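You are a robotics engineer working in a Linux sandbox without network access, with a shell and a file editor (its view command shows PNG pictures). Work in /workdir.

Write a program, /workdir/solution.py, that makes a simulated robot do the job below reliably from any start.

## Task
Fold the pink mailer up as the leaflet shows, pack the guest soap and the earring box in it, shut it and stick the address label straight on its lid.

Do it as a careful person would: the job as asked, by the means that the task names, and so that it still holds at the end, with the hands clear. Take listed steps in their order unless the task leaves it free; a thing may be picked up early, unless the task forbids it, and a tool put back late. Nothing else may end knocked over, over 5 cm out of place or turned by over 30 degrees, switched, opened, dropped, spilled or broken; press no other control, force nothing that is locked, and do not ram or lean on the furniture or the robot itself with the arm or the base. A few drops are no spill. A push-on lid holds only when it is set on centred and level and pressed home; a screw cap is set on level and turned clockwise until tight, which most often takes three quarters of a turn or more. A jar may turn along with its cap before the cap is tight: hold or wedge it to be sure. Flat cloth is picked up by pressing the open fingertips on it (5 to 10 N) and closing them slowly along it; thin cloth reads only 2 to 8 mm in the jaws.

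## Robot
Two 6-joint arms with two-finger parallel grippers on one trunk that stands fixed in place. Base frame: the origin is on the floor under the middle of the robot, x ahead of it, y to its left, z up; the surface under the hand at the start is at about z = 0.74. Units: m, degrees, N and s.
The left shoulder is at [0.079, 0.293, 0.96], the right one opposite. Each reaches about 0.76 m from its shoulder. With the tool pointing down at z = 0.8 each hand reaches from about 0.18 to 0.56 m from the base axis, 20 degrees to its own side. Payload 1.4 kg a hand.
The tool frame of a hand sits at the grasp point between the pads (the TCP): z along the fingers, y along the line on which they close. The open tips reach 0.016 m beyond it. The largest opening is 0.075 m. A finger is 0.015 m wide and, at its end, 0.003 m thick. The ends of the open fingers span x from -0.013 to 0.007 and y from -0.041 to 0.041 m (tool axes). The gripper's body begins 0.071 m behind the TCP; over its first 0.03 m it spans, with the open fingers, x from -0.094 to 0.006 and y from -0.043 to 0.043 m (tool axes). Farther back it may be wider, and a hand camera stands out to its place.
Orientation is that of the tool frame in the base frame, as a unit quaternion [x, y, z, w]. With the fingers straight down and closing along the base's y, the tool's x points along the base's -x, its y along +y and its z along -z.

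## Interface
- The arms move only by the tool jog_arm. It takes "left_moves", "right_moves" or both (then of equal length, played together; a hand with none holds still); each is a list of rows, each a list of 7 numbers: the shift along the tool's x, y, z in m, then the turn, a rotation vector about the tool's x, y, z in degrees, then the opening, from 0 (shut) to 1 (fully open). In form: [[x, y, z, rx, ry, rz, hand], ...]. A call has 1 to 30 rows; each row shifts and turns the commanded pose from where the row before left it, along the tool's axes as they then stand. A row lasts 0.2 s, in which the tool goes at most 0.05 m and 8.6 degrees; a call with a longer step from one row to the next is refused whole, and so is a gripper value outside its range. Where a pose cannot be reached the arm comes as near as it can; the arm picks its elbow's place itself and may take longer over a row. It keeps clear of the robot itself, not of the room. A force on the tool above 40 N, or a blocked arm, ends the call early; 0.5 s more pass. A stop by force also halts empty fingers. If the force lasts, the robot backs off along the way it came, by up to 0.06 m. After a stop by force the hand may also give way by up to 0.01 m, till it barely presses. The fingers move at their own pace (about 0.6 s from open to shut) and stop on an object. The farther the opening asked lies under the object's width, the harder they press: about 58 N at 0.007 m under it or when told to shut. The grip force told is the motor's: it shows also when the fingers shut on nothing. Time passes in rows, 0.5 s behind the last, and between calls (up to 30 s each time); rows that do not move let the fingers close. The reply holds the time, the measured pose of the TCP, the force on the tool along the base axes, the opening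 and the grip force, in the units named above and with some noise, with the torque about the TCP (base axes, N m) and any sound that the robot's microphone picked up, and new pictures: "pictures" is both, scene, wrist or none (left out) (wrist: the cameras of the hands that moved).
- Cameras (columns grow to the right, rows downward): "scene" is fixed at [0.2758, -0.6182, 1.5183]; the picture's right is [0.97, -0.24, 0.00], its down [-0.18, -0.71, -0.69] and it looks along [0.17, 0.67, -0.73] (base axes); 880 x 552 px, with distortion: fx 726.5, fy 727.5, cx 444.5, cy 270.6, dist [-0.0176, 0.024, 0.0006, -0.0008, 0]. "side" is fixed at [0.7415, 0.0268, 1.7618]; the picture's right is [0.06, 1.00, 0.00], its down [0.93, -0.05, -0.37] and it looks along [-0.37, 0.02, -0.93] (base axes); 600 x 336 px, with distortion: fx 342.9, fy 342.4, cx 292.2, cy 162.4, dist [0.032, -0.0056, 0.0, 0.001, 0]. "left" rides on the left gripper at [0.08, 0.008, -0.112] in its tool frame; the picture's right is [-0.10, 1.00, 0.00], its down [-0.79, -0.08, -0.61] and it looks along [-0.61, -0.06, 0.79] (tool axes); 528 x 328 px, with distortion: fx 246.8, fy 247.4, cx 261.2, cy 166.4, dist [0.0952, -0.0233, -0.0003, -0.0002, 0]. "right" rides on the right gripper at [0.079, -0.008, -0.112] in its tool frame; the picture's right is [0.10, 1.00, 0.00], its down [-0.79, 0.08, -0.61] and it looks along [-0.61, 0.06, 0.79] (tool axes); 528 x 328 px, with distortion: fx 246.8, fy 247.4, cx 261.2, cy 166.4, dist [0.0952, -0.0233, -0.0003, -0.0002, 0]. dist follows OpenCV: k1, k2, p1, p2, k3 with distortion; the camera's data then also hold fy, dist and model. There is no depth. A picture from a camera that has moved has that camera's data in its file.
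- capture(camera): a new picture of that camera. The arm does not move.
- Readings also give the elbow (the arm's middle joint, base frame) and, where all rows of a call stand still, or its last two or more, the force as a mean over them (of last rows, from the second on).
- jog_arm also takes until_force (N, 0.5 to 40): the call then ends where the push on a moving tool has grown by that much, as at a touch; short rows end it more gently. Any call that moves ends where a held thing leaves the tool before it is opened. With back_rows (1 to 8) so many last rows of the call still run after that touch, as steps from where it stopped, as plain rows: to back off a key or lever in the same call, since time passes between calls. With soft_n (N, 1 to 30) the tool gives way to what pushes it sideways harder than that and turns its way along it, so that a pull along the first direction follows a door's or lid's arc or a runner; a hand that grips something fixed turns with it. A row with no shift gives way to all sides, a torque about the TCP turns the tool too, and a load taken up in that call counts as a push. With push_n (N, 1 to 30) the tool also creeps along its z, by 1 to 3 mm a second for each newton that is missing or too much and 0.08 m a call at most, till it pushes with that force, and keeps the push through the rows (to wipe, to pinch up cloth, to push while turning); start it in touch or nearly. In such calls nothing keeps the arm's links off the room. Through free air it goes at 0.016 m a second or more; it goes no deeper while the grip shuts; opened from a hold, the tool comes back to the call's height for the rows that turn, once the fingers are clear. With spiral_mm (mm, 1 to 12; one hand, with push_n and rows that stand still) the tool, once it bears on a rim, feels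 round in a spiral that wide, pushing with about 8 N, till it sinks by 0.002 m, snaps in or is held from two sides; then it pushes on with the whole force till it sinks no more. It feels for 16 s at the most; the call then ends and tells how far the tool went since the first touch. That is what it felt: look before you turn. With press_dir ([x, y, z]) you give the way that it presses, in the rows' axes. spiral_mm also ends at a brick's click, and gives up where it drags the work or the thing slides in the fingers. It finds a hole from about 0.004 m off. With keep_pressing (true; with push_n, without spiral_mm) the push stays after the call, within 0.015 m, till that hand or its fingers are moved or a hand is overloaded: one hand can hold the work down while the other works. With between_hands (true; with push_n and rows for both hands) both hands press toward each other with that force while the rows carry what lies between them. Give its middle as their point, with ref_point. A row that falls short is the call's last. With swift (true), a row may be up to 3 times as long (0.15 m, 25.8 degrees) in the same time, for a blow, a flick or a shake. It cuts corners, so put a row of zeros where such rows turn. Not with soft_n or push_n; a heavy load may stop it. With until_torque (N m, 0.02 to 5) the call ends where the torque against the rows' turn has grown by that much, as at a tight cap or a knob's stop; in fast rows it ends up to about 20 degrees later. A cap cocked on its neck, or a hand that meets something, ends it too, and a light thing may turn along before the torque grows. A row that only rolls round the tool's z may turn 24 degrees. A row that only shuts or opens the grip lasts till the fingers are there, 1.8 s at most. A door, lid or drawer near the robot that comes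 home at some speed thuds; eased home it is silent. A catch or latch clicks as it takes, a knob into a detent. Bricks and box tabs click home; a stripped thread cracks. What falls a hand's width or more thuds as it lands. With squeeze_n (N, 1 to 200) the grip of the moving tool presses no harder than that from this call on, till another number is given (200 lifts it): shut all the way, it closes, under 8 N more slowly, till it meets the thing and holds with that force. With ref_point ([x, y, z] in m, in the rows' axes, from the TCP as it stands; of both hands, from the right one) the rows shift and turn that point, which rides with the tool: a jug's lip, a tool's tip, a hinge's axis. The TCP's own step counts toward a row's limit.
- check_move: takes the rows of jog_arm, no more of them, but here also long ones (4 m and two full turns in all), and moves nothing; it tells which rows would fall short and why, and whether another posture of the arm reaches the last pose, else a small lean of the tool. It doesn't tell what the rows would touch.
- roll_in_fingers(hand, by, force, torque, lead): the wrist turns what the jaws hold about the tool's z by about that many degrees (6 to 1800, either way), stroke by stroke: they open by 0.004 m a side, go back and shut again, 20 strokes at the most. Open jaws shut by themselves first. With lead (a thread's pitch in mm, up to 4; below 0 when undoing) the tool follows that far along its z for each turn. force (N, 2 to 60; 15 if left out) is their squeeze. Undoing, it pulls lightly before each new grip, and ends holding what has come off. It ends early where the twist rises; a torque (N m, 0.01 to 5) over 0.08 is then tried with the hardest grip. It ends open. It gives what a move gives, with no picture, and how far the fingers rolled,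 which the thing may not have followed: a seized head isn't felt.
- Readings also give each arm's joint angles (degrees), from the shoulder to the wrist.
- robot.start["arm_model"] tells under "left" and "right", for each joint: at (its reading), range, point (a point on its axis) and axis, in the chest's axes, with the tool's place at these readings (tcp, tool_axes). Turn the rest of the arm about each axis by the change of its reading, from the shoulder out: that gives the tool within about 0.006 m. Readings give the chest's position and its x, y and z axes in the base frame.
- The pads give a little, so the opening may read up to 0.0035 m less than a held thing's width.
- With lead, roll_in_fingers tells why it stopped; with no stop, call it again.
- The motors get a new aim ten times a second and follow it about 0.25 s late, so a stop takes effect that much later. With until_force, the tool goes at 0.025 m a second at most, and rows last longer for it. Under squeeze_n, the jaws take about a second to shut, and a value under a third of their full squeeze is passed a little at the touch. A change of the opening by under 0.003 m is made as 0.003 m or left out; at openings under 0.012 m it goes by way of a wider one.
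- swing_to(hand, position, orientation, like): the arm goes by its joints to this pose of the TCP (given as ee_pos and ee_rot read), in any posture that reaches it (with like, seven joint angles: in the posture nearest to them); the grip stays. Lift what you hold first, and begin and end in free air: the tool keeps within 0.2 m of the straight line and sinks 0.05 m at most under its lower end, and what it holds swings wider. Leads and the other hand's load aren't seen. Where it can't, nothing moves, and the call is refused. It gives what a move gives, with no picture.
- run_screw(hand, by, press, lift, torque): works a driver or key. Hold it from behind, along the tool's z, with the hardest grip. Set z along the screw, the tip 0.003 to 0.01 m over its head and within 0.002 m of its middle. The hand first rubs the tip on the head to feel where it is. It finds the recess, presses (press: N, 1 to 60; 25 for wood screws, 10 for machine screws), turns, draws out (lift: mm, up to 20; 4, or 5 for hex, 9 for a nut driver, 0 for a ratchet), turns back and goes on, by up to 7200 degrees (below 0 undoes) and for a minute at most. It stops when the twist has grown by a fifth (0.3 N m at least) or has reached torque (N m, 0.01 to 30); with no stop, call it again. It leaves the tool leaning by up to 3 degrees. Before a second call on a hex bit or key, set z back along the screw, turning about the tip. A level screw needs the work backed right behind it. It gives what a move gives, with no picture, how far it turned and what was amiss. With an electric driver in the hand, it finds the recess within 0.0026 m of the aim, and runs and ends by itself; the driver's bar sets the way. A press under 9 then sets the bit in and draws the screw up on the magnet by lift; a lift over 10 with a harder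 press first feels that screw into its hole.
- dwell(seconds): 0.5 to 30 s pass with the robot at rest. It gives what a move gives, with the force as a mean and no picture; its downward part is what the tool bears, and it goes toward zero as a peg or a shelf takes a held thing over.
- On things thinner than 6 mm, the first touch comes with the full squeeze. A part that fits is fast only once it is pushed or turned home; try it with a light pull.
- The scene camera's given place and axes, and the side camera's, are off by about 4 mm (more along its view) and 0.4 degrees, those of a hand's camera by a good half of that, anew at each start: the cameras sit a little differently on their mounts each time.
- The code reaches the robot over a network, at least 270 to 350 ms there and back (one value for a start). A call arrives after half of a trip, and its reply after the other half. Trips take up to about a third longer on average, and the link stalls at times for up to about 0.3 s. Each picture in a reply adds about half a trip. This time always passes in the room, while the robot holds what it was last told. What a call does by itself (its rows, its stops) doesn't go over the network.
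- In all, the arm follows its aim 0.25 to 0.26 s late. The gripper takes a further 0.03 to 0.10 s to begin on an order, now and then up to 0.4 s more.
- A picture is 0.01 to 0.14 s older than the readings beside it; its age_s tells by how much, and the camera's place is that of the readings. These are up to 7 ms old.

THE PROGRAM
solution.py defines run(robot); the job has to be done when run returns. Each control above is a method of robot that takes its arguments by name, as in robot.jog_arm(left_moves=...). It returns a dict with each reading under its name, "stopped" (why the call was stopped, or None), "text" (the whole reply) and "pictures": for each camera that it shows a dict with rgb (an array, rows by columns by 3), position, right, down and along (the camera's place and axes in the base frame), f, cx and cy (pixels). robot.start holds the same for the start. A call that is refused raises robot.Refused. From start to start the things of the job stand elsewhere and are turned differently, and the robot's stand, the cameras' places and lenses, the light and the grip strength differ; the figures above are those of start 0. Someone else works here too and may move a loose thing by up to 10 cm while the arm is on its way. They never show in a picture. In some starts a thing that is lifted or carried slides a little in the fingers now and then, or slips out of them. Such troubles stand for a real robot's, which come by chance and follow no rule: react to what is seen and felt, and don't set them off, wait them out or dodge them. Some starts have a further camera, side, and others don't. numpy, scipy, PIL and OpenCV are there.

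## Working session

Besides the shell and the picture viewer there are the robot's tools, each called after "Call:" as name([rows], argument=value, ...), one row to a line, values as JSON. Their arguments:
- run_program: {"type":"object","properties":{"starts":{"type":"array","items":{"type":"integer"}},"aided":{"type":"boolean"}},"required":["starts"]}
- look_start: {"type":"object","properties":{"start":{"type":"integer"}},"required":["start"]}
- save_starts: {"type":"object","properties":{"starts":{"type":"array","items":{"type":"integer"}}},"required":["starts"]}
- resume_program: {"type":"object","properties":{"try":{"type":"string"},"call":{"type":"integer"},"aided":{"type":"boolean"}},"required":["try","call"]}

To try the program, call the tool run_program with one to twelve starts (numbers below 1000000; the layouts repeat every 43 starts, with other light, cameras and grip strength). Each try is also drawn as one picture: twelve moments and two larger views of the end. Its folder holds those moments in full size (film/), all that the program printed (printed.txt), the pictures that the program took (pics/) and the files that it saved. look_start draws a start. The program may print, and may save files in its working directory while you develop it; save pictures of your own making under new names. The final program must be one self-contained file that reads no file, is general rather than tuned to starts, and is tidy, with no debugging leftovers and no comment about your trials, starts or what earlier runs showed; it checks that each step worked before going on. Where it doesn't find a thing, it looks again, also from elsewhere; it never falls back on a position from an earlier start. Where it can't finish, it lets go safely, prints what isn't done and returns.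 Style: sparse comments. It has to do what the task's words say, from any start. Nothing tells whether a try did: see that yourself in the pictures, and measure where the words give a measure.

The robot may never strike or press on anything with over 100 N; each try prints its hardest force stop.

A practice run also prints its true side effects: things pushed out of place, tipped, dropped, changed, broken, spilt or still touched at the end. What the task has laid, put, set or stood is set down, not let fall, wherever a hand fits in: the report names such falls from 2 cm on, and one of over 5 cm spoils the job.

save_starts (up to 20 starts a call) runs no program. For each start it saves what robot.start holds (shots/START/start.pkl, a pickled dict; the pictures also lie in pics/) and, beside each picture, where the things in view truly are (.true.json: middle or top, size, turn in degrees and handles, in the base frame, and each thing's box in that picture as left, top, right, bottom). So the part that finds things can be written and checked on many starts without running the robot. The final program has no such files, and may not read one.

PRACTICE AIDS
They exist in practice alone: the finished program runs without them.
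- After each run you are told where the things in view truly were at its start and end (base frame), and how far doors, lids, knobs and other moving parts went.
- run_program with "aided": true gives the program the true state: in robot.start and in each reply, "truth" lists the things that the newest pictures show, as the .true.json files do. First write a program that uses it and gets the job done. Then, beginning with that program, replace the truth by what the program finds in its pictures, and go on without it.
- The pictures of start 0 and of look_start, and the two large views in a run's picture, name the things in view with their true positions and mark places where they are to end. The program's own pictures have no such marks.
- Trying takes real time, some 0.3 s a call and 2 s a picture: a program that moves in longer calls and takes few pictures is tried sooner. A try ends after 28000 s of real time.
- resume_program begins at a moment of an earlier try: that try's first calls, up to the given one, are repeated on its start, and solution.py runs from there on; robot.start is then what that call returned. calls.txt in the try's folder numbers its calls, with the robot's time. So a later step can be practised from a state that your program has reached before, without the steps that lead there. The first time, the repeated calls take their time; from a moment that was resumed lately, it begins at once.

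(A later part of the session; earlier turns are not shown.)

```bash
cd /workdir; cat dev/job.py | sed -n 1,720p
```

```text
from core import *

FEEDER, LID = 75.0, 64.0
PACK_LEAN = 32
# Width between the jaws, length and height; and places in the mailer.
SIZES = {"guest soap": (45, 70, 18), "earring box": (50, 50, 18), "label": (90, 66, 0)}
PACKING = {"guest soap": (-33, 10, 0), "earring box": (31, 8, 0)}
LID_FLAPS = ("tuck", "left wing", "right wing")


def dotted(*corners):
    return panel_rim(list(corners), 15, 0)[:, 0]


# Places on the flat blank for the fingertips that slide it.
PADS = [vec(s * x, y, CARD) for s in (-1, 1) for x, y in ((190, 0), (113, -78), (108, 165), (50, -82), (45, 238), (113, 78))]
LABEL_PLACE = pose(20 * X)
BOX_RIM = dotted(*rectangle(95, 53))
LEAFLET = [(-190, -25, 0), (190, -25, 0), (190, 110, 300), (-190, 110, 300)]

# For each part of the work: where the blank or a low part of a hand comes, the least x that leaves
# the hands room before the robot's base, and the mailer's turn.
CREASING = np.r_[OUTLINE[::3, 0], dotted((135, -120), (280, -110), (297, -20), (285, 40), (205, 115), (135, 128))], 345, 0
ROLLING = dotted((135, -160), (262, -160), (262, -15), (245, 25), (222, 54), (135, 54)), 390, 0
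CLOSING = dotted((93, -52), (240, 30), (235, 70), (200, 88), (93, 88)), 395, -5


class Stroke:
    """Rows for one hand, laid out in the mailer's frame as the path of one fingertip."""

    def __init__(self, rig, hand, R, side=(0, 0, 0), gap=0.0, frame=None):
        self.rig, self.hand, self.frame = rig, hand, frame
        self.finger = np.sign(np.round(R[:, 1] @ side, 3))
        self.p, self.R, self.gap, self.force = None, R, gap, np.zeros(3)
        self.path, self.gaps, self.forces = [], [], []
        self.floor, self.moment = rig.floor[hand], np.zeros(3)

    @property
    def M(self):
        return self.rig.M if self.frame is None else self.frame

    def tip(self, R, gap):
        return vec(np.clip(-1 - 30 * R[2, 0], -5, 4.5), self.finger * gap / 2, 16)

    def pose(self, p, R, gap):
        return placed(self.M, p + self.floor * Z, R, self.tip(R, gap))

    def add(self, rows):
        self.path += rows
        self.gaps += [self.gap] * len(rows)
        self.forces += [self.force] * len(rows)
        return self

    def arrive(self, p, height=90, step=25.0):
        gap, self.gap, self.p = self.gap, self.rig.gap[self.hand], np.asarray(p, float)
        self.add(self.rig.rise(self.hand, TABLE + height, step))
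        self.gap = gap
        start = self.path[-1] if self.path else None
        return self.add(self.rig.cross(self.hand, self.pose(p, self.R, gap), TABLE + height, step, start))

    def to(self, p=None, R=None, gap=None, force=(0, 0, 0), step=12.0, rows=1, moment=(0, 0, 0)):
        p = self.p if p is None else np.asarray(p, float)
        R, gap = self.R if R is None else R, self.gap if gap is None else gap
        p0, R0, gap0, force0, moment0, turn = self.p, self.R, self.gap, self.force, self.moment, rotvec(R @ self.R.T)
        sizes = np.linalg.norm(p - p0) / step, np.linalg.norm(turn) / 7, abs(gap - gap0) / 20, rows
        arm, near = self.rig.arms[self.hand], self.rig.joints(self.hand)
        bend = arm.joints_near(self.pose(p, R, gap), near, TIP) - arm.joints_near(self.pose(p0, R0, gap0), near, TIP)
        count = int(np.ceil(max(*sizes, abs(bend[:4]).max() / max(4, step / 3)) - 1e-6))
        for s in np.arange(1, count + 1) / count:
            self.p, self.R = p0 + s * (p - p0), rot(s * turn) @ R0
            self.gap, self.force = gap0 + s * (gap - gap0), force0 + s * (force - force0)
            self.moment, axes = moment0 + s * (moment - moment0), self.M[:3, :3]
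            T = self.rig.command(self.hand, self.pose(self.p, self.R, self.gap),
                                 axes @ self.force, self.tip(self.R, self.gap), axes @ self.moment)
            self.add(self.rig.line(self.hand, [T], 45, 8.4, self.path[-1] if self.path else None))
        return self

    def reached(self):
        return at(inv(self.M) @ self.rig.tool(self.hand), self.tip(self.R, self.gap)) - self.floor * Z

    def touched(self, height):
        """Takes heights from here on from the surface that the fingertip presses on."""
        error = self.reached()[2] - height
        self.floor, self.p = self.floor + error, self.p - error * Z
        sunk = 0.19 * (-self.force[2] - 10)
        self.rig.floor[self.hand] = np.clip((self.rig.floor[self.hand] + self.floor + sunk) / 2, -6, 6)

    def stay(self):
        """Goes on from where the fingertip now is."""
        self.p = self.reached() * (1, 1, 0) + self.p * Z

    def rebase(self, turned=False):
        self.R = self.M[:3, :3].T @ self.rig.tool(self.hand)[:3, :3] if turned else self.R
        self.p = self.reached()
        return self

    def by(self, d, **how):
        return self.to(self.p + d, **how)

    def wait(self, rows):
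        return self.to(force=self.force, rows=rows, moment=self.moment)


class Crease:
    """A crease of the flat blank, and the upright plane in which its flap is folded."""

    def __init__(self, origin, inward, length):
        self.origin, self.inward, self.length = vec(*origin, 0), inward, length

    def point(self, u, z):
        return self.origin + u * self.inward + z * Z

    def along(self, angle):
        return Z * sin(angle) - self.inward * cos(angle)

    def arc(self, angle, radius):
        return self.origin + Z * CARD / 2 + radius * self.along(angle)

    def tilted(self, R, tilt):
        return rot(np.cross(self.inward, Z) * tilt) @ R


def upright(body, lean):
    return facing(leaning((body, lean)), body)


def label_tab(R):
    """Where on the label's free edge a hand with these axes pinches it: at the corner toward its own bulk."""
    return vec(-32 * np.sign(R[0, 2] + 0.8 * R[0, 0]), -22, 0) + 3 * unit(R[:, 2] * (1, 1, 0))


def label_way(R, height):
    """The fingertips at the label's edge, drawn back from it, and lifted clear."""
    p, back = label_tab(R) + (height - 10 * R[2, 2]) * Z, -unit(R[:, 2] * (1, 1, 0))
    return p, p + 32 * back, p + 45 * back + 40 * Z, p + 45 * Z


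def peeling(R, p, roll):
    """The fingertips' place and axes after they have rolled the label's pinched corner up."""
    side = np.sign(p[0])
    T = about(vec(15 * side, 0, FEEDER), -side * roll * Y)
    return at(T, p), T[:3, :3] @ R


def side_creases(*hands):
    return [f"{hand} {name}" for hand in hands for name in ("wall", "top", "inner")]


def turned_like(P, like, name):
    """Of a block's poses that look the same, the one nearest to like."""
    turn = wrap(yaw_of(P) - yaw_of(like), 90 if SIZES[name][0] == SIZES[name][1] else 180)
    return flat_pose(*P[:2, 3], yaw_of(like) + turn)


def on_lid(lid, x, y=196):
    return at(panel_poses({"back": 90, "lid": lid})["lid"], (x, y, 0))


class Job(Rig):
    def __init__(self, robot):
        super().__init__(robot)
        self.angles = dict.fromkeys(NAMES, 0.0)
        self.loose, self.locked, self.things = set(), set(), {}
        self.M = self.work = self.feeder = self.leaflet = self.edge = None
        self.pressed = self.laid = False
        self.label_axes, self.grip_height, self.attempt, self.doubts = None, 6, 0, []

    def note(self, trouble):
        print(f"trying again: {trouble}")
        return trouble

    def find_blank(self):
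        view = self.view("scene")
        grid = table_grid((430, 0), 400, 8, CARD)
        _, M = match_blank(view, grid, range(0, 360, 6))
        T, _, _ = view.fit(inv(view.T) @ M, OUTLINE, (12, 7, 4, 3), [30] * 3 + [2] * 3)
        M = view.T @ T
        ray = M[:3, 3] - view.T[:3, 3]
        self.M = flat_pose(*(M[:3, 3] + ray * (TABLE - M[2, 3]) / ray[2] / 2)[:2], yaw_of(M))
        self.balance("scene", self.M)

    def sight(self, calibration, hand, rough):
        """Adds a hand's picture of the flat blank and of its own fingers to the calibration."""
        view = self.view(hand)
        given = view.T
        calibration.add_fingers(hand, view, self.reading(hand))
        view.T, M = self.camera(hand, view), self.M
        if rough:
            grid = table_grid(M[:2, 3], 330, 5, CARD)
            _, M = match_blank(view, grid, yaw_of(M) + np.arange(-12, 13, 3))
        reaches = (22, 14, 8, 5, 3, 3) if rough else (12, 7, 4, 3)
        T, info, good = view.fit(inv(view.T) @ M, OUTLINE, reaches, [25] * 3 + [5] * 3)
        if good.sum() > 40:
            calibration.add(hand, self.joints(hand), given, T, info)
        return good.sum() > 40

    def calibrate(self):
        """Returns whether both hands saw the blank well, and in one place."""
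        calibration, seen = Calibration(self.arms), dict.fromkeys(HANDS, 0)
        calibration.new_place(self.M, (7, 7, 0.6))
        centre = flat_pose(np.clip(self.M[0, 3], 380, 500), np.clip(self.M[1, 3], -70, 70), -90)
        for k, (p, lean, body) in enumerate((
                ((170, -40, 170), [], (-0.8, 0.6)),
                ((175, 40, 110), [(-X, 15)], (-1, -0.4)),
                ((120, -110, 110), [(-X, 30)], (0, 1)),
                ((175, -20, 100), [(Y, 30)], (-1, 0.1)))):
            paths = {}
            for h, s in SIDE.items():
                flip = vec(s, 1, 1)
                R = facing(leaning(*lean) * flip, vec(*body, 0) * flip)
                paths[h] = self.cross(h, self.eased(h, placed(centre, p * flip, R)), TABLE + 100)
            self.play(paths, dict.fromkeys(HANDS, OPEN), rest=1, pictures="wrist")
            for h in HANDS:
                seen[h] += self.sight(calibration, h, rough=not seen[h])
            self.M = calibration.solve()
            for h in HANDS:
                if seen[h] and h not in self.tints:
                    self.balance(h, self.M)
        return min(seen.values()) > 2 and np.mean(calibration.misfit) < 40

    def track(self, sights, unsure, starts=()):
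        tracker = Tracker(sights, self.M, self.angles, self.loose)
        if starts:
            tracker.search(starts)
        return tracker.follow(unsure), tracker

    def locate(self, *unsure, free=False):
        """Brings the mailer's place and angles up to date. The creases named may stand at any angle."""
        self.loose |= set(unsure)
        sights = lambda: [Sight(self.look(hand), (1, 0.3) if free else (2, 0.8)) for hand in HANDS]
        fits = [self.track(sights(), unsure)]
        best = lambda: max(fits, key=lambda fit: fit[0])
        if best()[0] < 0.58:
            self.reply["pictures"] = {}
            fits += [self.track(sights(), unsure, starts) for starts in ((), [self.M])]
        if best()[0] < 0.58 and free:
            starts = [self.M @ pose(R=rot(Z * turn)) for turn in (0, 45, -45, 110, -110, 180)]
            fits += [self.track(sights(), NAMES), self.track(sights() + [Sight(self.look("scene"), (5, 0.5))], unsure, starts)]
        share, tracker = best()
        if share > (0.35 if free else 0.48):
            self.M, self.angles = tracker.M, dict(zip(NAMES, tracker.angles))
            self.loose |= {name for name, leeway in zip(NAMES, tracker.leeway) if leeway > 2}
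        elif free:
            raise Trouble("the mailer is not to be seen")
        return share

    def watch(self, *strokes, unsure=(), **options):
        self.run(*strokes, pictures="wrist", **options)
        self.locate(*unsure)

    def rock(self, up):
        """Expects the base to rock up on the back crease, as when the back wall is pinned, or to lie flat."""
        bend = self.angles["base"] + self.angles["back"]
        self.angles.update(base=bend * up, back=bend * (not up))

    def run(self, *strokes, **options):
        paths = {s.hand: s.path for s in strokes}
        gaps = {s.hand: [self.gap[s.hand]] + s.gaps for s in strokes}
        for s in strokes:
            s.path, s.gaps, s.forces = [], [], []
        self.play(paths, gaps, **options)

    def pin(self, hand, p, force=9, height=100, lean=25, tilt=8, heading=0, above=14, down=True):
        """Shut fingers, leaning away from the other hand, that press on the card."""
        inward = -SIDE[hand] * X
        R = facing(leaning((inward, lean), (Y, tilt)), inward * cos(heading) + Y * sin(heading))
        p = vec(*p, CARD)[:3]
        high = pose(Z * above) @ placed(self.M, p, R)
        R = self.M[:3, :3].T @ self.eased(hand, high)[:3, :3]
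        stroke = Stroke(self, hand, R).arrive(p + (above - CARD) * Z, height)
        return stroke.to(p, step=6).to(force=-Z * force, rows=2) if down else stroke

    def aside(self, hand):
        """Takes a hand, with shut fingers, to where it is out of the way and sees the whole mailer."""
        s = SIDE[hand]
        if self.angles["back"] > 60:
            p, R = (s * 185, -72, 195), upright(-s * X, 30)
        else:
            p, R = (s * 205, -40, 165), upright(vec(-s * cos(25), sin(25), 0), 22)
        for share in (0, 0.35, 0.7, 1):
            square = flat_pose(*(self.M[:2, 3] + share * (vec(400, 0) - self.M[:2, 3])), -90)
            try:
                axes = square[:3, :3].T @ self.eased(hand, placed(square, p, R))[:3, :3]
                stroke = Stroke(self, hand, axes, gap=self.gap[hand], frame=square).arrive(p, 120)
                break
            except Unreachable:
                if share == 1:
                    raise
        stroke.gap = 0
        return stroke.wait(1 + int(self.gap[hand] / 40))

    def retreat(self):
        holding = {hand: self.width(hand) + 22 for hand in HANDS if self.gap[hand] < self.width(hand) - 1.5}
        if holding:
            self.play({}, holding, rest=2, squeeze_n=200)
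        for tries_left in (2, 1, 0):
            try:
                self.run(*(self.aside(hand) for hand in HANDS), pictures="wrist", squeeze_n=200)
                break
            except Blocked:
                if not tries_left:
                    raise
        for hand in HANDS:
            drift = offset(inv(self.aim[hand]) @ self.reading(hand))
            if np.linalg.norm(drift[:3]) > 9 or np.linalg.norm(drift[3:]) > 3:
                self.aim[hand] = self.reading(hand)
                self.adrift.add(hand)
        self.settle()

    def give_up(self):
        for step in (self.retreat, lambda: self.play({h: self.rise(h, TABLE + 190) for h in HANDS})):
            try:
                return step()
            except Exception as trouble:
                print(f"drawing the hands back: {trouble}")

    def clear(self, *unsure):
        self.retreat()
        self.locate(*unsure, *self.loose & {"base", "back"}, free=True)

    def stance(self, hand, crease, body, lean, *keys):
        """Tool axes for work on a crease: leaning along it no more than it takes to reach the keys (u, z, tilt)."""
        for lean in range(lean, 40, 3):
            R = upright(body, lean)
            if self.reaches(hand, *(placed(self.M, crease.point(u, z), crease.tilted(R, tilt)) for u, z, tilt in keys)):
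                return R
        raise Unreachable("a flap is out of reach")

    def catch(self, hand, crease, R, pin, push=6):
        """Sets one fingertip on the table and lets it slide up against a flat flap's cut edge."""
< truncated lines 331-436 >
...65, 0, 5), (76, 14, 24, 50, 0, 6),
            (94, 13, 21, 38, 0, 6), (112, 13, 21, 30, 0, 6)))
        self.run(stroke, pin)
        self.chase(stroke, pin, 10)
        self.angles["front"] = 95
        self.locate("front")
        if self.angles["front"] < 70:
            raise Trouble("the front wall did not come up")
        pin.stay()
        self.carry(stroke, pin, crease, R, ((134, 10, 21, 25, 0, 7), (143, 10, 21, 25, 0, 11)))
        self.run(stroke.wait(1), pin.to(force=-19 * Z, rows=2))
        self.run(stroke.rebase().to(force=20 * crease.along(240), rows=3).wait(2))
        # A crease sets the more, the farther and the longer it is bent.
        _, y, z = stroke.reached()
        bend = 180 - np.degrees(np.arctan2(z - CARD, y + 51.5))
        self.reply = self.robot.dwell(seconds=float(np.interp(bend, (147, 151, 156, 162), (28, 16, 9, 4))))
        ears = np.interp(bend, (147, 162), (-12, -44))
        self.angles.update({"front": 87, "left front ear": ears, "right front ear": ears})
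        self.let_up(stroke, pin, crease, 135)

    def crease_side(self, hand):
        """Gets a finger under the end of a side flap while the base is rocked up, and bends the flap up."""
        s = SIDE[hand]
        self.rock(True)
        self.watch(self.pin(OTHER[hand], (-s * 30, 84), 14, 110, lean=18, tilt=-3, heading=10, above=30), self.aside(hand))
        base, flap = self.in_panel("base"), Crease((s * 93.3, -30), -s * X, 128)
        _, y, z = at(base, flap.origin)
        crease = Crease((s * 93.3, y), -s * X, 128)
        depth = self.intrusion(at(self.M, [(s * 295, y, 0) for y in (-30, 0, 30)])).max()
        lean, tilt = (10, 20) if depth > -16 else (3, 29)
        R = self.stance(hand, crease, rot(s * Z * 25 * (depth > 0 or self.attempt % 2)) @ Y, lean, (-130, 8, tilt))
        stroke = self.scoop(hand, crease, R, -128, z + 128 * sin(self.angles[hand + " wall"]), tilt)
        for angle, radius in ((2, 112), (14, 110), (28, 110), (42, 110), (55, 110), (67, 110), (78, 110)):
            stroke.to(at(base, flap.arc(angle, radius)), force=1.5 * flap.along(angle + 90), step=22)
        self.run(stroke)
        self.angles[hand + " wall"] = 34
        self.run(stroke.to(at(base, flap.arc(56, 116)), step=25).to(at(base, flap.arc(46, 160)), step=22))

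    def fold_front_ear(self, hand):
        s = SIDE[hand]
        if self.angles[OTHER[hand] + " front ear"] > 45:
            pin = self.pin(OTHER[hand], (-s * 48, 20), 17, lean=27, above=22)
        else:
            # The fingers' taper keeps the wall from leaning in, where its ear would catch on the side flap.
            pin = self.pin(OTHER[hand], (-s * 55, 12), 0, lean=32, tilt=0, above=30, down=False)
            pin.to((-s * 55, 12, 10), step=10).to((-s * 55, -34, 10)).to((-s * 55, -34, CARD)).to(force=-17 * Z, rows=2)
        self.rock(False)
        self.watch(pin, self.aside(hand))
        lean = max(0.0, 58 * cos(self.angles["front"]))
        key = lambda x, y, z, tilt, gap: ((s * x, y, z), rot(X * tilt) @ upright(-s * X, 28), gap)
        way = [key(120, -97 - lean, 17, 12, 0), key(128, -78, 16, 14, 0), key(134, -56, 16, 18, 0), key(130, -36, 17, 18, 0),
               key(118, -22, 22, 14, 42 + lean), key(97, -16, 26, 6, 42 + lean / 2), key(75, -22, 28, 0, 35),
               key(62, -34, 28, 0, 22)]
        stroke = Stroke(self, hand, way[0][1], Y).arrive(way[0][0])
        for k in way[1:]:
            stroke.to(*k)
        self.run(stroke.to(*key(58, -48, 28, 0, 4)).wait(1))
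        self.angles[hand + " front ear"] = 92
        for p, R, gap in way[:3:-1]:
            stroke.to(p, R, gap + 3, step=18)
        self.run(stroke.by(Z * 65, step=30))

    def take_back_ear(self, hand, angle, spot, lean):
        """Pinches a back ear at a spot (along the wall, off the wall) while the back wall stands at that angle."""
        p = at(panel_poses({"back": angle})["back"], (SIDE[hand] * 88.5, 51.5 + spot[0], spot[1]))
        while lean < 20 and not self.reaches(hand, *(placed(M, p + 40 * Z, upright(Y, lean)) for M in (self.M, self.work))):
            lean += 2
        stroke = Stroke(self, hand, upright(Y, lean), gap=36).arrive(p, 115)
        self.run(stroke.to(gap=0).wait(1), squeeze_n=200)
        return stroke, lean

    def astray(self, goal, shift, turn):
        d = inv(self.M) @ goal
        return np.linalg.norm(d[:2, 3]) > shift or abs(yaw_of(d)) > turn

    def haul(self, goal, *strokes):
        """Slides the mailer to the goal by what the strokes' fingers hold."""
        for _ in range(2):
            if self.astray(goal, 10, 3):
                T = inv(self.M) @ goal
                for stroke in strokes:
                    stroke.to(at(T, stroke.p), T[:3, :3] @ stroke.R, force=-2 * Z, step=14).wait(1)
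                self.M = goal
                self.watch(*strokes)
                for stroke in strokes:
                    stroke.rebase(True)

    def square(self):
        hand = "right" if self.angles["right back ear"] > 70 else "left"
        stroke, _ = self.take_back_ear(hand, self.angles["back"], (34, 31), 0)
        self.haul(self.work, stroke)
        self.run(stroke.to(gap=36).wait(1).by(vec(0, -10, 55), step=25))

    def turn_back(self, stroke, by, steps=10, force=3):
        T = about(vec(0, 51.5, CARD / 2), X * by / steps)
        for _ in range(steps):
            stroke.to(at(T, stroke.p), T[:3, :3] @ stroke.R, force=-force * Z)

    def trim_back(self, stroke):
        """Leaves the lid leaning back a little, so that its wings stay clear of the side flaps."""
        for _ in range(4):
            lack = 85.5 - self.angles["back"] - np.clip(self.angles["lid"], -2, 5)
            if abs(lack) < 1.3:
                return
            self.turn_back(stroke, np.clip(1.2 * lack, -8, 15), 2, 14)
            self.angles["back"] += np.clip(lack, -6, 12)
            self.watch(stroke.wait(1))

    def raise_back(self, hand):
        """Turns the back wall up by its ears, hand over hand; this hand ends holding it down."""
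        angle = self.angles["back"] * (self.angles["back"] > 28)
        first, lean = self.take_back_ear(OTHER[hand], angle, (34, 31), 0)
        if not angle:
            self.haul(self.work, first)
        turn = max(0, 56 - lean - angle)
        self.turn_back(first, turn)
        self.angles.update(base=0, back=angle + turn)
        self.watch(first, unsure=["back"])
        second, _ = self.take_back_ear(hand, self.angles["back"], (38, 27), 4)
        self.haul(self.place_for(*ROLLING), first.rebase(True), second)
        self.run(first.to(gap=36).wait(1).by(vec(0, -12, 50), step=25))
        self.turn_back(second, 91 - self.angles["back"])
        self.angles["back"] = 86
        self.watch(second.to(force=-14 * Z, rows=2), self.aside(OTHER[hand]), unsure=["back", "lid"])
        if self.angles["back"] < 84:
            self.turn_back(second, min(20, 93 - self.angles["back"]))
            self.angles["back"] = 86
        self.watch(second.to(force=-16 * Z, rows=2).wait(1))
        return second

    def trim_front(self, hand):
        """Nudges the front wall upright, so that its ears leave room for the side walls' tops."""
        s = SIDE[hand]
        for force in (1.5, 3, 5):
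            stroke = Stroke(self, hand, rot(X * 24) @ upright(-s * X, 25)).arrive((s * 40, -78, 46), 80)
            self.run(stroke.to((s * 40, -53, 46), force=force * Y, step=7).wait(2))
            self.watch(stroke.to((s * 40, -80, 52), step=10).by(vec(s * 40, 0, 50), step=25))
            if self.angles["front"] > 86:
                return

    def roll_side(self, hand):
        """Scoops a side flap up and turns its inner wall over the ears, down into the box."""
        s = SIDE[hand]
        crease, R = Crease((s * 93.3, 18), -s * X, 61), upright(Y, 48)
        low, self.clicks = np.clip(self.angles[hand + " wall"] - 9, 4, 40), 0
        stroke = Stroke(self, hand, crease.tilted(R, 42), crease.inward).arrive(crease.arc(low, 146), 125)
        self.run(stroke.to(crease.arc(low, 112)))
        for angle, radius, gap in ((25, 110, 0), (40, 110, 0), (54, 108, 10), (68, 103, 30), (82, 98, 50), (94, 95, 62)):
            if angle > low:
                stroke.to(crease.arc(angle, radius), gap=gap, step=16)
        self.run(stroke.to(crease.point(24, 92), gap=70).to(crease.point(40, 78), crease.tilted(R, 40), 70))
        for u, z, tilt, gap in ((50, 57, 24, 63), (49, 36, 10, 56), (40, 25, 2, 46), (29, 22, 0, 35)):
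            stroke.to(crease.point(u, z), crease.tilted(R, tilt), gap)
        self.run(stroke, squeeze_n=200)
        self.angles.update(zip(side_creases(hand), (89, 84, 94)))
        self.watch(stroke.to(crease.point(21, 21) - 4 * Y, upright(Y, 44), 25, rows=2).wait(1), unsure=[hand + " wall"])
        if self.angles[hand + " wall"] < 72 and not self.clicks:
            raise Trouble("a side wall did not come up")
        stroke.p, stroke.finger = stroke.p + s * X * stroke.gap / 2, 0
        return stroke

    def side_bend(self, hand):
        return sum(self.angles[name] for name in side_creases(hand))

    def astride_side(self, hand):
        """Sets the fingers astride a side, rolling it first unless it already hangs in the box."""
        if self.angles[hand + " wall"] < 60 or self.side_bend(hand) < 215:
            return self.roll_side(hand)
        s, self.clicks = SIDE[hand], 0
        stroke = Stroke(self, hand, upright(Y, 44), gap=62).arrive((s * 90, 0, 85), 125)
        self.run(stroke.to((s * 90, 14, 45)).to((s * 88, 14, 21), gap=25).wait(1))
        return stroke

    def shut_on_side(self, stroke, squeeze, force=4):
        stroke.gap = 0
        stroke.to(stroke.p * (0, 1, 1) + SIDE[stroke.hand] * 90 * X).wait(2)
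        self.run(stroke.to(force=-force * Z, rows=2).wait(2), squeeze_n=squeeze)
        if self.width(stroke.hand) > 12 and not self.clicks:
            self.run(stroke.to(force=3 * Z, rows=2).wait(3).to(force=-force * Z, rows=2).wait(1), squeeze_n=200)
        return self.clicks

    def stroke_side(self, stroke, squeeze, roll):
        """Strokes down with a light pinch, which draws the inner wall along till its tab clicks home."""
        s = SIDE[stroke.hand]
        self.run(stroke.to(rows=2).wait(2), squeeze_n=squeeze)
        R = rot(-s * roll * Y) @ stroke.R
        for force in (1.1 * squeeze, 1.1 * squeeze + 5):
            stroke.by(-5 * Z, R=R, force=-force * Z, moment=-s * Y * 0.04 * squeeze * (roll > 0), rows=4)
            self.run(stroke.wait(1))
        stroke.rebase(True).R = rot(s * roll * Y) @ stroke.R
        self.run(stroke.to(force=-10 * Z, rows=2).wait(2), squeeze_n=200)
        return self.clicks

    def lock_side(self, stroke, roll=0):
        """Pinches the two walls of a side together and strokes down, till the tab clicks into its slot."""
        pinch, squeeze = ((14, 4), 14) if roll else ((200, 10), 10)
        if self.shut_on_side(stroke, *pinch) or stroke.hand in self.locked or self.stroke_side(stroke, squeeze, roll):
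            self.locked.add(stroke.hand)

    def relock_side(self, stroke, roll=0):
        if stroke.hand not in self.locked:
            self.clicks = 0
            stroke.to(rows=1).to(gap=21).wait(2).to((SIDE[stroke.hand] * 87, 14, 32 if roll else 21), upright(Y, 44), step=8)
            self.run(stroke.wait(1))
            self.lock_side(stroke, roll)

    def let_go(self, stroke, gap=30):
        stroke.to(rows=1).to(gap=gap).wait(1).by(vec(0, -16, 75), step=25)
        self.run(stroke.by(vec(SIDE[stroke.hand] * 30, -10, 45), step=25) if gap > 50 else stroke)

    def first_side(self):
        hold = self.raise_back("right")
        self.trim_front("left")
        self.trim_back(hold.rebase(True))
        stroke = self.roll_side("left")
        self.lock_side(stroke)
        for turn, roll in ((0, 0), (2, 7), (-5, 0), (4, 0)):
            if not self.locked:
                self.turn_back(hold, turn, 2, 16)
                self.run(hold.wait(1))
                self.relock_side(stroke, roll)
        self.let_go(hold)
        return stroke

    def build_walls(self):
        hand = max(HANDS, key=self.side_bend)
        if self.side_bend(hand) < 215 or self.angles["back"] < 78:
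            first = self.first_side()
        else:
            first = self.astride_side(hand)
            self.lock_side(first)
            self.haul(self.place_for(*ROLLING), first.rebase(True))
        self.locate()
        second = self.astride_side(OTHER[first.hand])
        self.lock_side(second)
        for roll, stroke in itertools.product((0, 7, 0), (second, first)):
            self.relock_side(stroke, roll)
        self.locate()
        if len(self.locked) == 2:
            self.haul(self.place_for(*CLOSING), first.rebase(True), second.rebase(True))
        for stroke in sorted((first, second), key=lambda stroke: stroke.hand in self.locked):
            self.let_go(stroke, 24 if stroke.hand in self.locked else 70)

    def in_panel(self, name):
        return panel_poses(self.angles)[name]

    def lid_axes(self, hand, lean):
        """Tool axes that close across the standing lid, with the fingers leaning in from the hand's side."""
        s = SIDE[hand]
        return self.in_panel("lid")[:3, :3] @ facing(vec(-s * sin(lean), -cos(lean), 0), vec(-s, 1, 0))

    def hold_lid(self, hand):
        """Pinches the standing lid from the side. Returns the stroke and its way out."""
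        s, F, wing = SIDE[hand], self.in_panel("lid"), self.angles[hand + " wing"]
        if wing > 40:
            return self.fold_wing(hand, None)
        bulge = 45 * sin(max(wing, 0))
        way = [(at(F, (s * x, y, 1.5 + share * bulge / 2)), self.lid_axes(hand, lean), 44 + share * bulge)
               for x, y, lean, share in ((152, 200, 48, 1), (108, 168, 52, 1), (64, 154, 68, 0))]
        stroke = Stroke(self, hand, way[0][1], gap=way[0][2]).arrive(way[0][0], 140)
        stroke.to(*way[1], step=20).to(*way[2], step=20)
        self.watch(stroke.to(gap=0).wait(1), squeeze_n=200)
        return stroke, [(None, None, 40), *way[1::-1]]

    def flap_keys(self, hand, hinge, out, lean, radius):
        """For a flap of the standing lid: its direction at an angle, and the key of a fingertip that sweeps it."""
        F = self.in_panel("lid")
        along = lambda angle: F[:3, :3] @ (out * cos(angle) + Z * sin(angle))

        def key(angle, more=0, gap=0):
            R = rot(X * np.interp(angle, (-12, 70), (18, 0))) @ self.lid_axes(hand, np.interp(angle, (75, 140), (50, lean)))
            return at(F, (*hinge, CARD / 2)) + (radius + more) * along(angle), R, gap

        return along, key

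    def leave(self, stroke, way):
        for key in way:
            stroke.to(*key, step=18)
        self.run(stroke)
        self.angles[stroke.hand + " wing"] = min(self.angles[stroke.hand + " wing"], 93)

    def fold_tuck(self):
        self.keep_box()
        holder, way_out = self.hold_lid("left")
        along, key = self.flap_keys("right", (30, 212.1), Y, 55, 37)
```

```bash
cd /workdir; cat dev/job.py | sed -n 330,437p
```

```text
        """Sets one fingertip on the table and lets it slide up against a flat flap's cut edge."""
        length = crease.length
        stroke = Stroke(self, hand, crease.tilted(R, 4), -crease.inward, OPEN)
        stroke.arrive(crease.point(-length - 6, 10), 70).to(crease.point(-length - 6, -2), force=-7 * Z, step=5)
        self.run(stroke.wait(1))
        stroke.touched(0)
        stroke.to(crease.point(-length, 0), force=push * crease.inward - 7 * Z, rows=2)
        stroke.to(force=push * crease.inward - Z, rows=5)
        self.brace(pin, stroke)
        return stroke

    def brace(self, pin, stroke, share=0.6):
        """Lets the pinning hand lean against the stroke's push, row by row."""
        for force in stroke.forces[len(pin.path):]:
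            pin.to(force=pin.force * Z - share * force * (1, 1, 0), rows=1, step=200)

    def lag(self, stroke, pin, ahead):
        """How far the fingertip, measured from the pinning one, lags behind its goal."""
        return (stroke.p - stroke.reached() - pin.p + pin.reached()) @ ahead

    def chase(self, stroke, pin, most, within=6):
        for _ in range(3):
            ahead = unit(stroke.force * (1, 1, 0))
            lag = self.lag(stroke, pin, ahead)
            force = stroke.force + 0.25 * lag * ahead
            if lag < within or np.linalg.norm(stroke.force[:2]) > most - 0.5:
                return
            force[:2] *= min(1, most / np.linalg.norm(force[:2]))
            self.brace(pin, stroke.to(force=force, rows=2).wait(1), 0.8)
            self.run(stroke, pin)

    def carry(self, stroke, pin, crease, R, keys):
        """Takes a flap through the keys: angle, radius less its length, tilt, opening, thrust along it, push across it."""
        for angle, short, tilt, gap, thrust, push in keys:
            force = push * crease.along(angle + 90) - thrust * crease.along(angle)
            stroke.to(crease.arc(angle, crease.length - short) - Z, crease.tilted(R, tilt), gap, force, step=18)
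        self.brace(pin, stroke)

    def let_up(self, stroke, pin, crease, start=155):
        for angle in range(start, 60, -20):
            stroke.to(crease.arc(angle, crease.length - 8), step=20)
        stroke.to(crease.arc(70, crease.length + 25), step=20)
        self.brace(pin, stroke)
        self.run(stroke, pin)

    def fold_back_ear(self, hand, thrust=10):
        s = SIDE[hand]
        crease = Crease((s * 90, 76), -s * X, 49)
        R = self.stance(hand, crease, Y, 3, (30, 50, 0), (60, 5, 20))
        pin = self.pin(OTHER[hand], (-s * 46, 82), 20, lean=30)
        self.watch(pin, self.aside(hand))
        pin.stay()
        pin.touched(CARD)
        if self.angles[hand + " back ear"] < 12:
            stroke = self.catch(hand, crease, R, pin)
            self.carry(stroke, pin, crease, R, [(angle, 0, 4, OPEN, share * thrust, 1)
                                                for angle, share in ((8, 0.8), (20, 1), (35, 1), (50, 0.8))])
            self.carry(stroke, pin, crease, R, ((68, 0, 6, 55, 5, 2), (88, 4, 12, 35, 3, 2)))
        else:
            stroke = Stroke(self, hand, crease.tilted(R, 20), -crease.inward, 35).arrive(crease.point(-58, 4), 70)
            self.carry(stroke, pin, crease, R, [(angle, short, 20, 35, 0, 1) for angle, short in ((4, 4), (20, 7), (45, 10), (68, 10), (88, 10))])
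        self.run(stroke, pin)
        self.carry(stroke, pin, crease, R, [(angle, 10, 20, 25, 0, push) for angle, push in ((108, 2), (130, 3), (150, 3), (171, 7))])
        self.run(stroke, pin)
        self.angles[hand + " back ear"] = 90
        self.let_up(stroke, pin, crease)

    def crease_back(self, hand):
        """Bends the back wall up once, so that the base rocks off the table when that wall is pressed down."""
        stroke, lean = self.take_back_ear(hand, 0, (34, 31), 0)
        self.haul(self.work, stroke)
        turn = 62 - lean
        self.turn_back(stroke, turn)
        self.run(stroke)
        self.turn_back(stroke, -0.55 * turn, 3)
        self.angles.update(base=18, back=0)
        self.run(stroke.to(gap=36).wait(1).by(vec(0, -15, 55), step=25))

    def scoop(self, hand, crease, R, u, z, tilt=29):
        """Slides one open finger down past a raised edge at (u, z) and in under it."""
        slope = sin(tilt) / cos(tilt)
        stroke = Stroke(self, hand, crease.tilted(R, tilt), -crease.inward, OPEN)
        stroke.arrive(crease.point(u - 12 - 10 * slope, z + 10), 125)
        stroke.to(crease.point(u - 9 + (z - 8) * slope, 8), step=15)
        return stroke.to(crease.point(u + 3 + (z - 8) * slope, 8))

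    def fold_front(self, hand):
        """Gets a finger under the front wall while the base is rocked up, then folds the wall right over."""
        s = SIDE[hand]
        crease, R = Crease((s * 40, -51.5), Y, 60.5), upright(-s * X, 26)
        on_base = lambda: self.pin(OTHER[hand], (-s * 30, 21), 22, 50, lean=33, tilt=-4, heading=35, above=26)
        raised = self.angles["front"] > 25
        pin = on_base() if raised else self.pin(OTHER[hand], (-s * 25, 84), 12, lean=32, tilt=-4, heading=30, above=28)
        self.rock(not raised)
        self.watch(pin, self.aside(hand))
        pin.stay()
        _, y, z = at(self.in_panel("front"), (0, -112, 0))
        stroke = self.scoop(hand, crease, R, y + 51.5, min(z, 60))
        self.run(stroke)
        if not raised:
            pin = on_base()
            self.rock(False)
            self.angles["front"] = 12
            self.watch(pin, unsure=["front"])
            pin.stay()
        self.carry(stroke, pin, crease, R, (
            (34, 16, 28, OPEN, 0, 4), (56, 14, 28, 65, 0, 5), (76, 14, 24, 50, 0, 6),
            (94, 13, 21, 38, 0, 6), (112, 13, 21, 30, 0, 6)))
```

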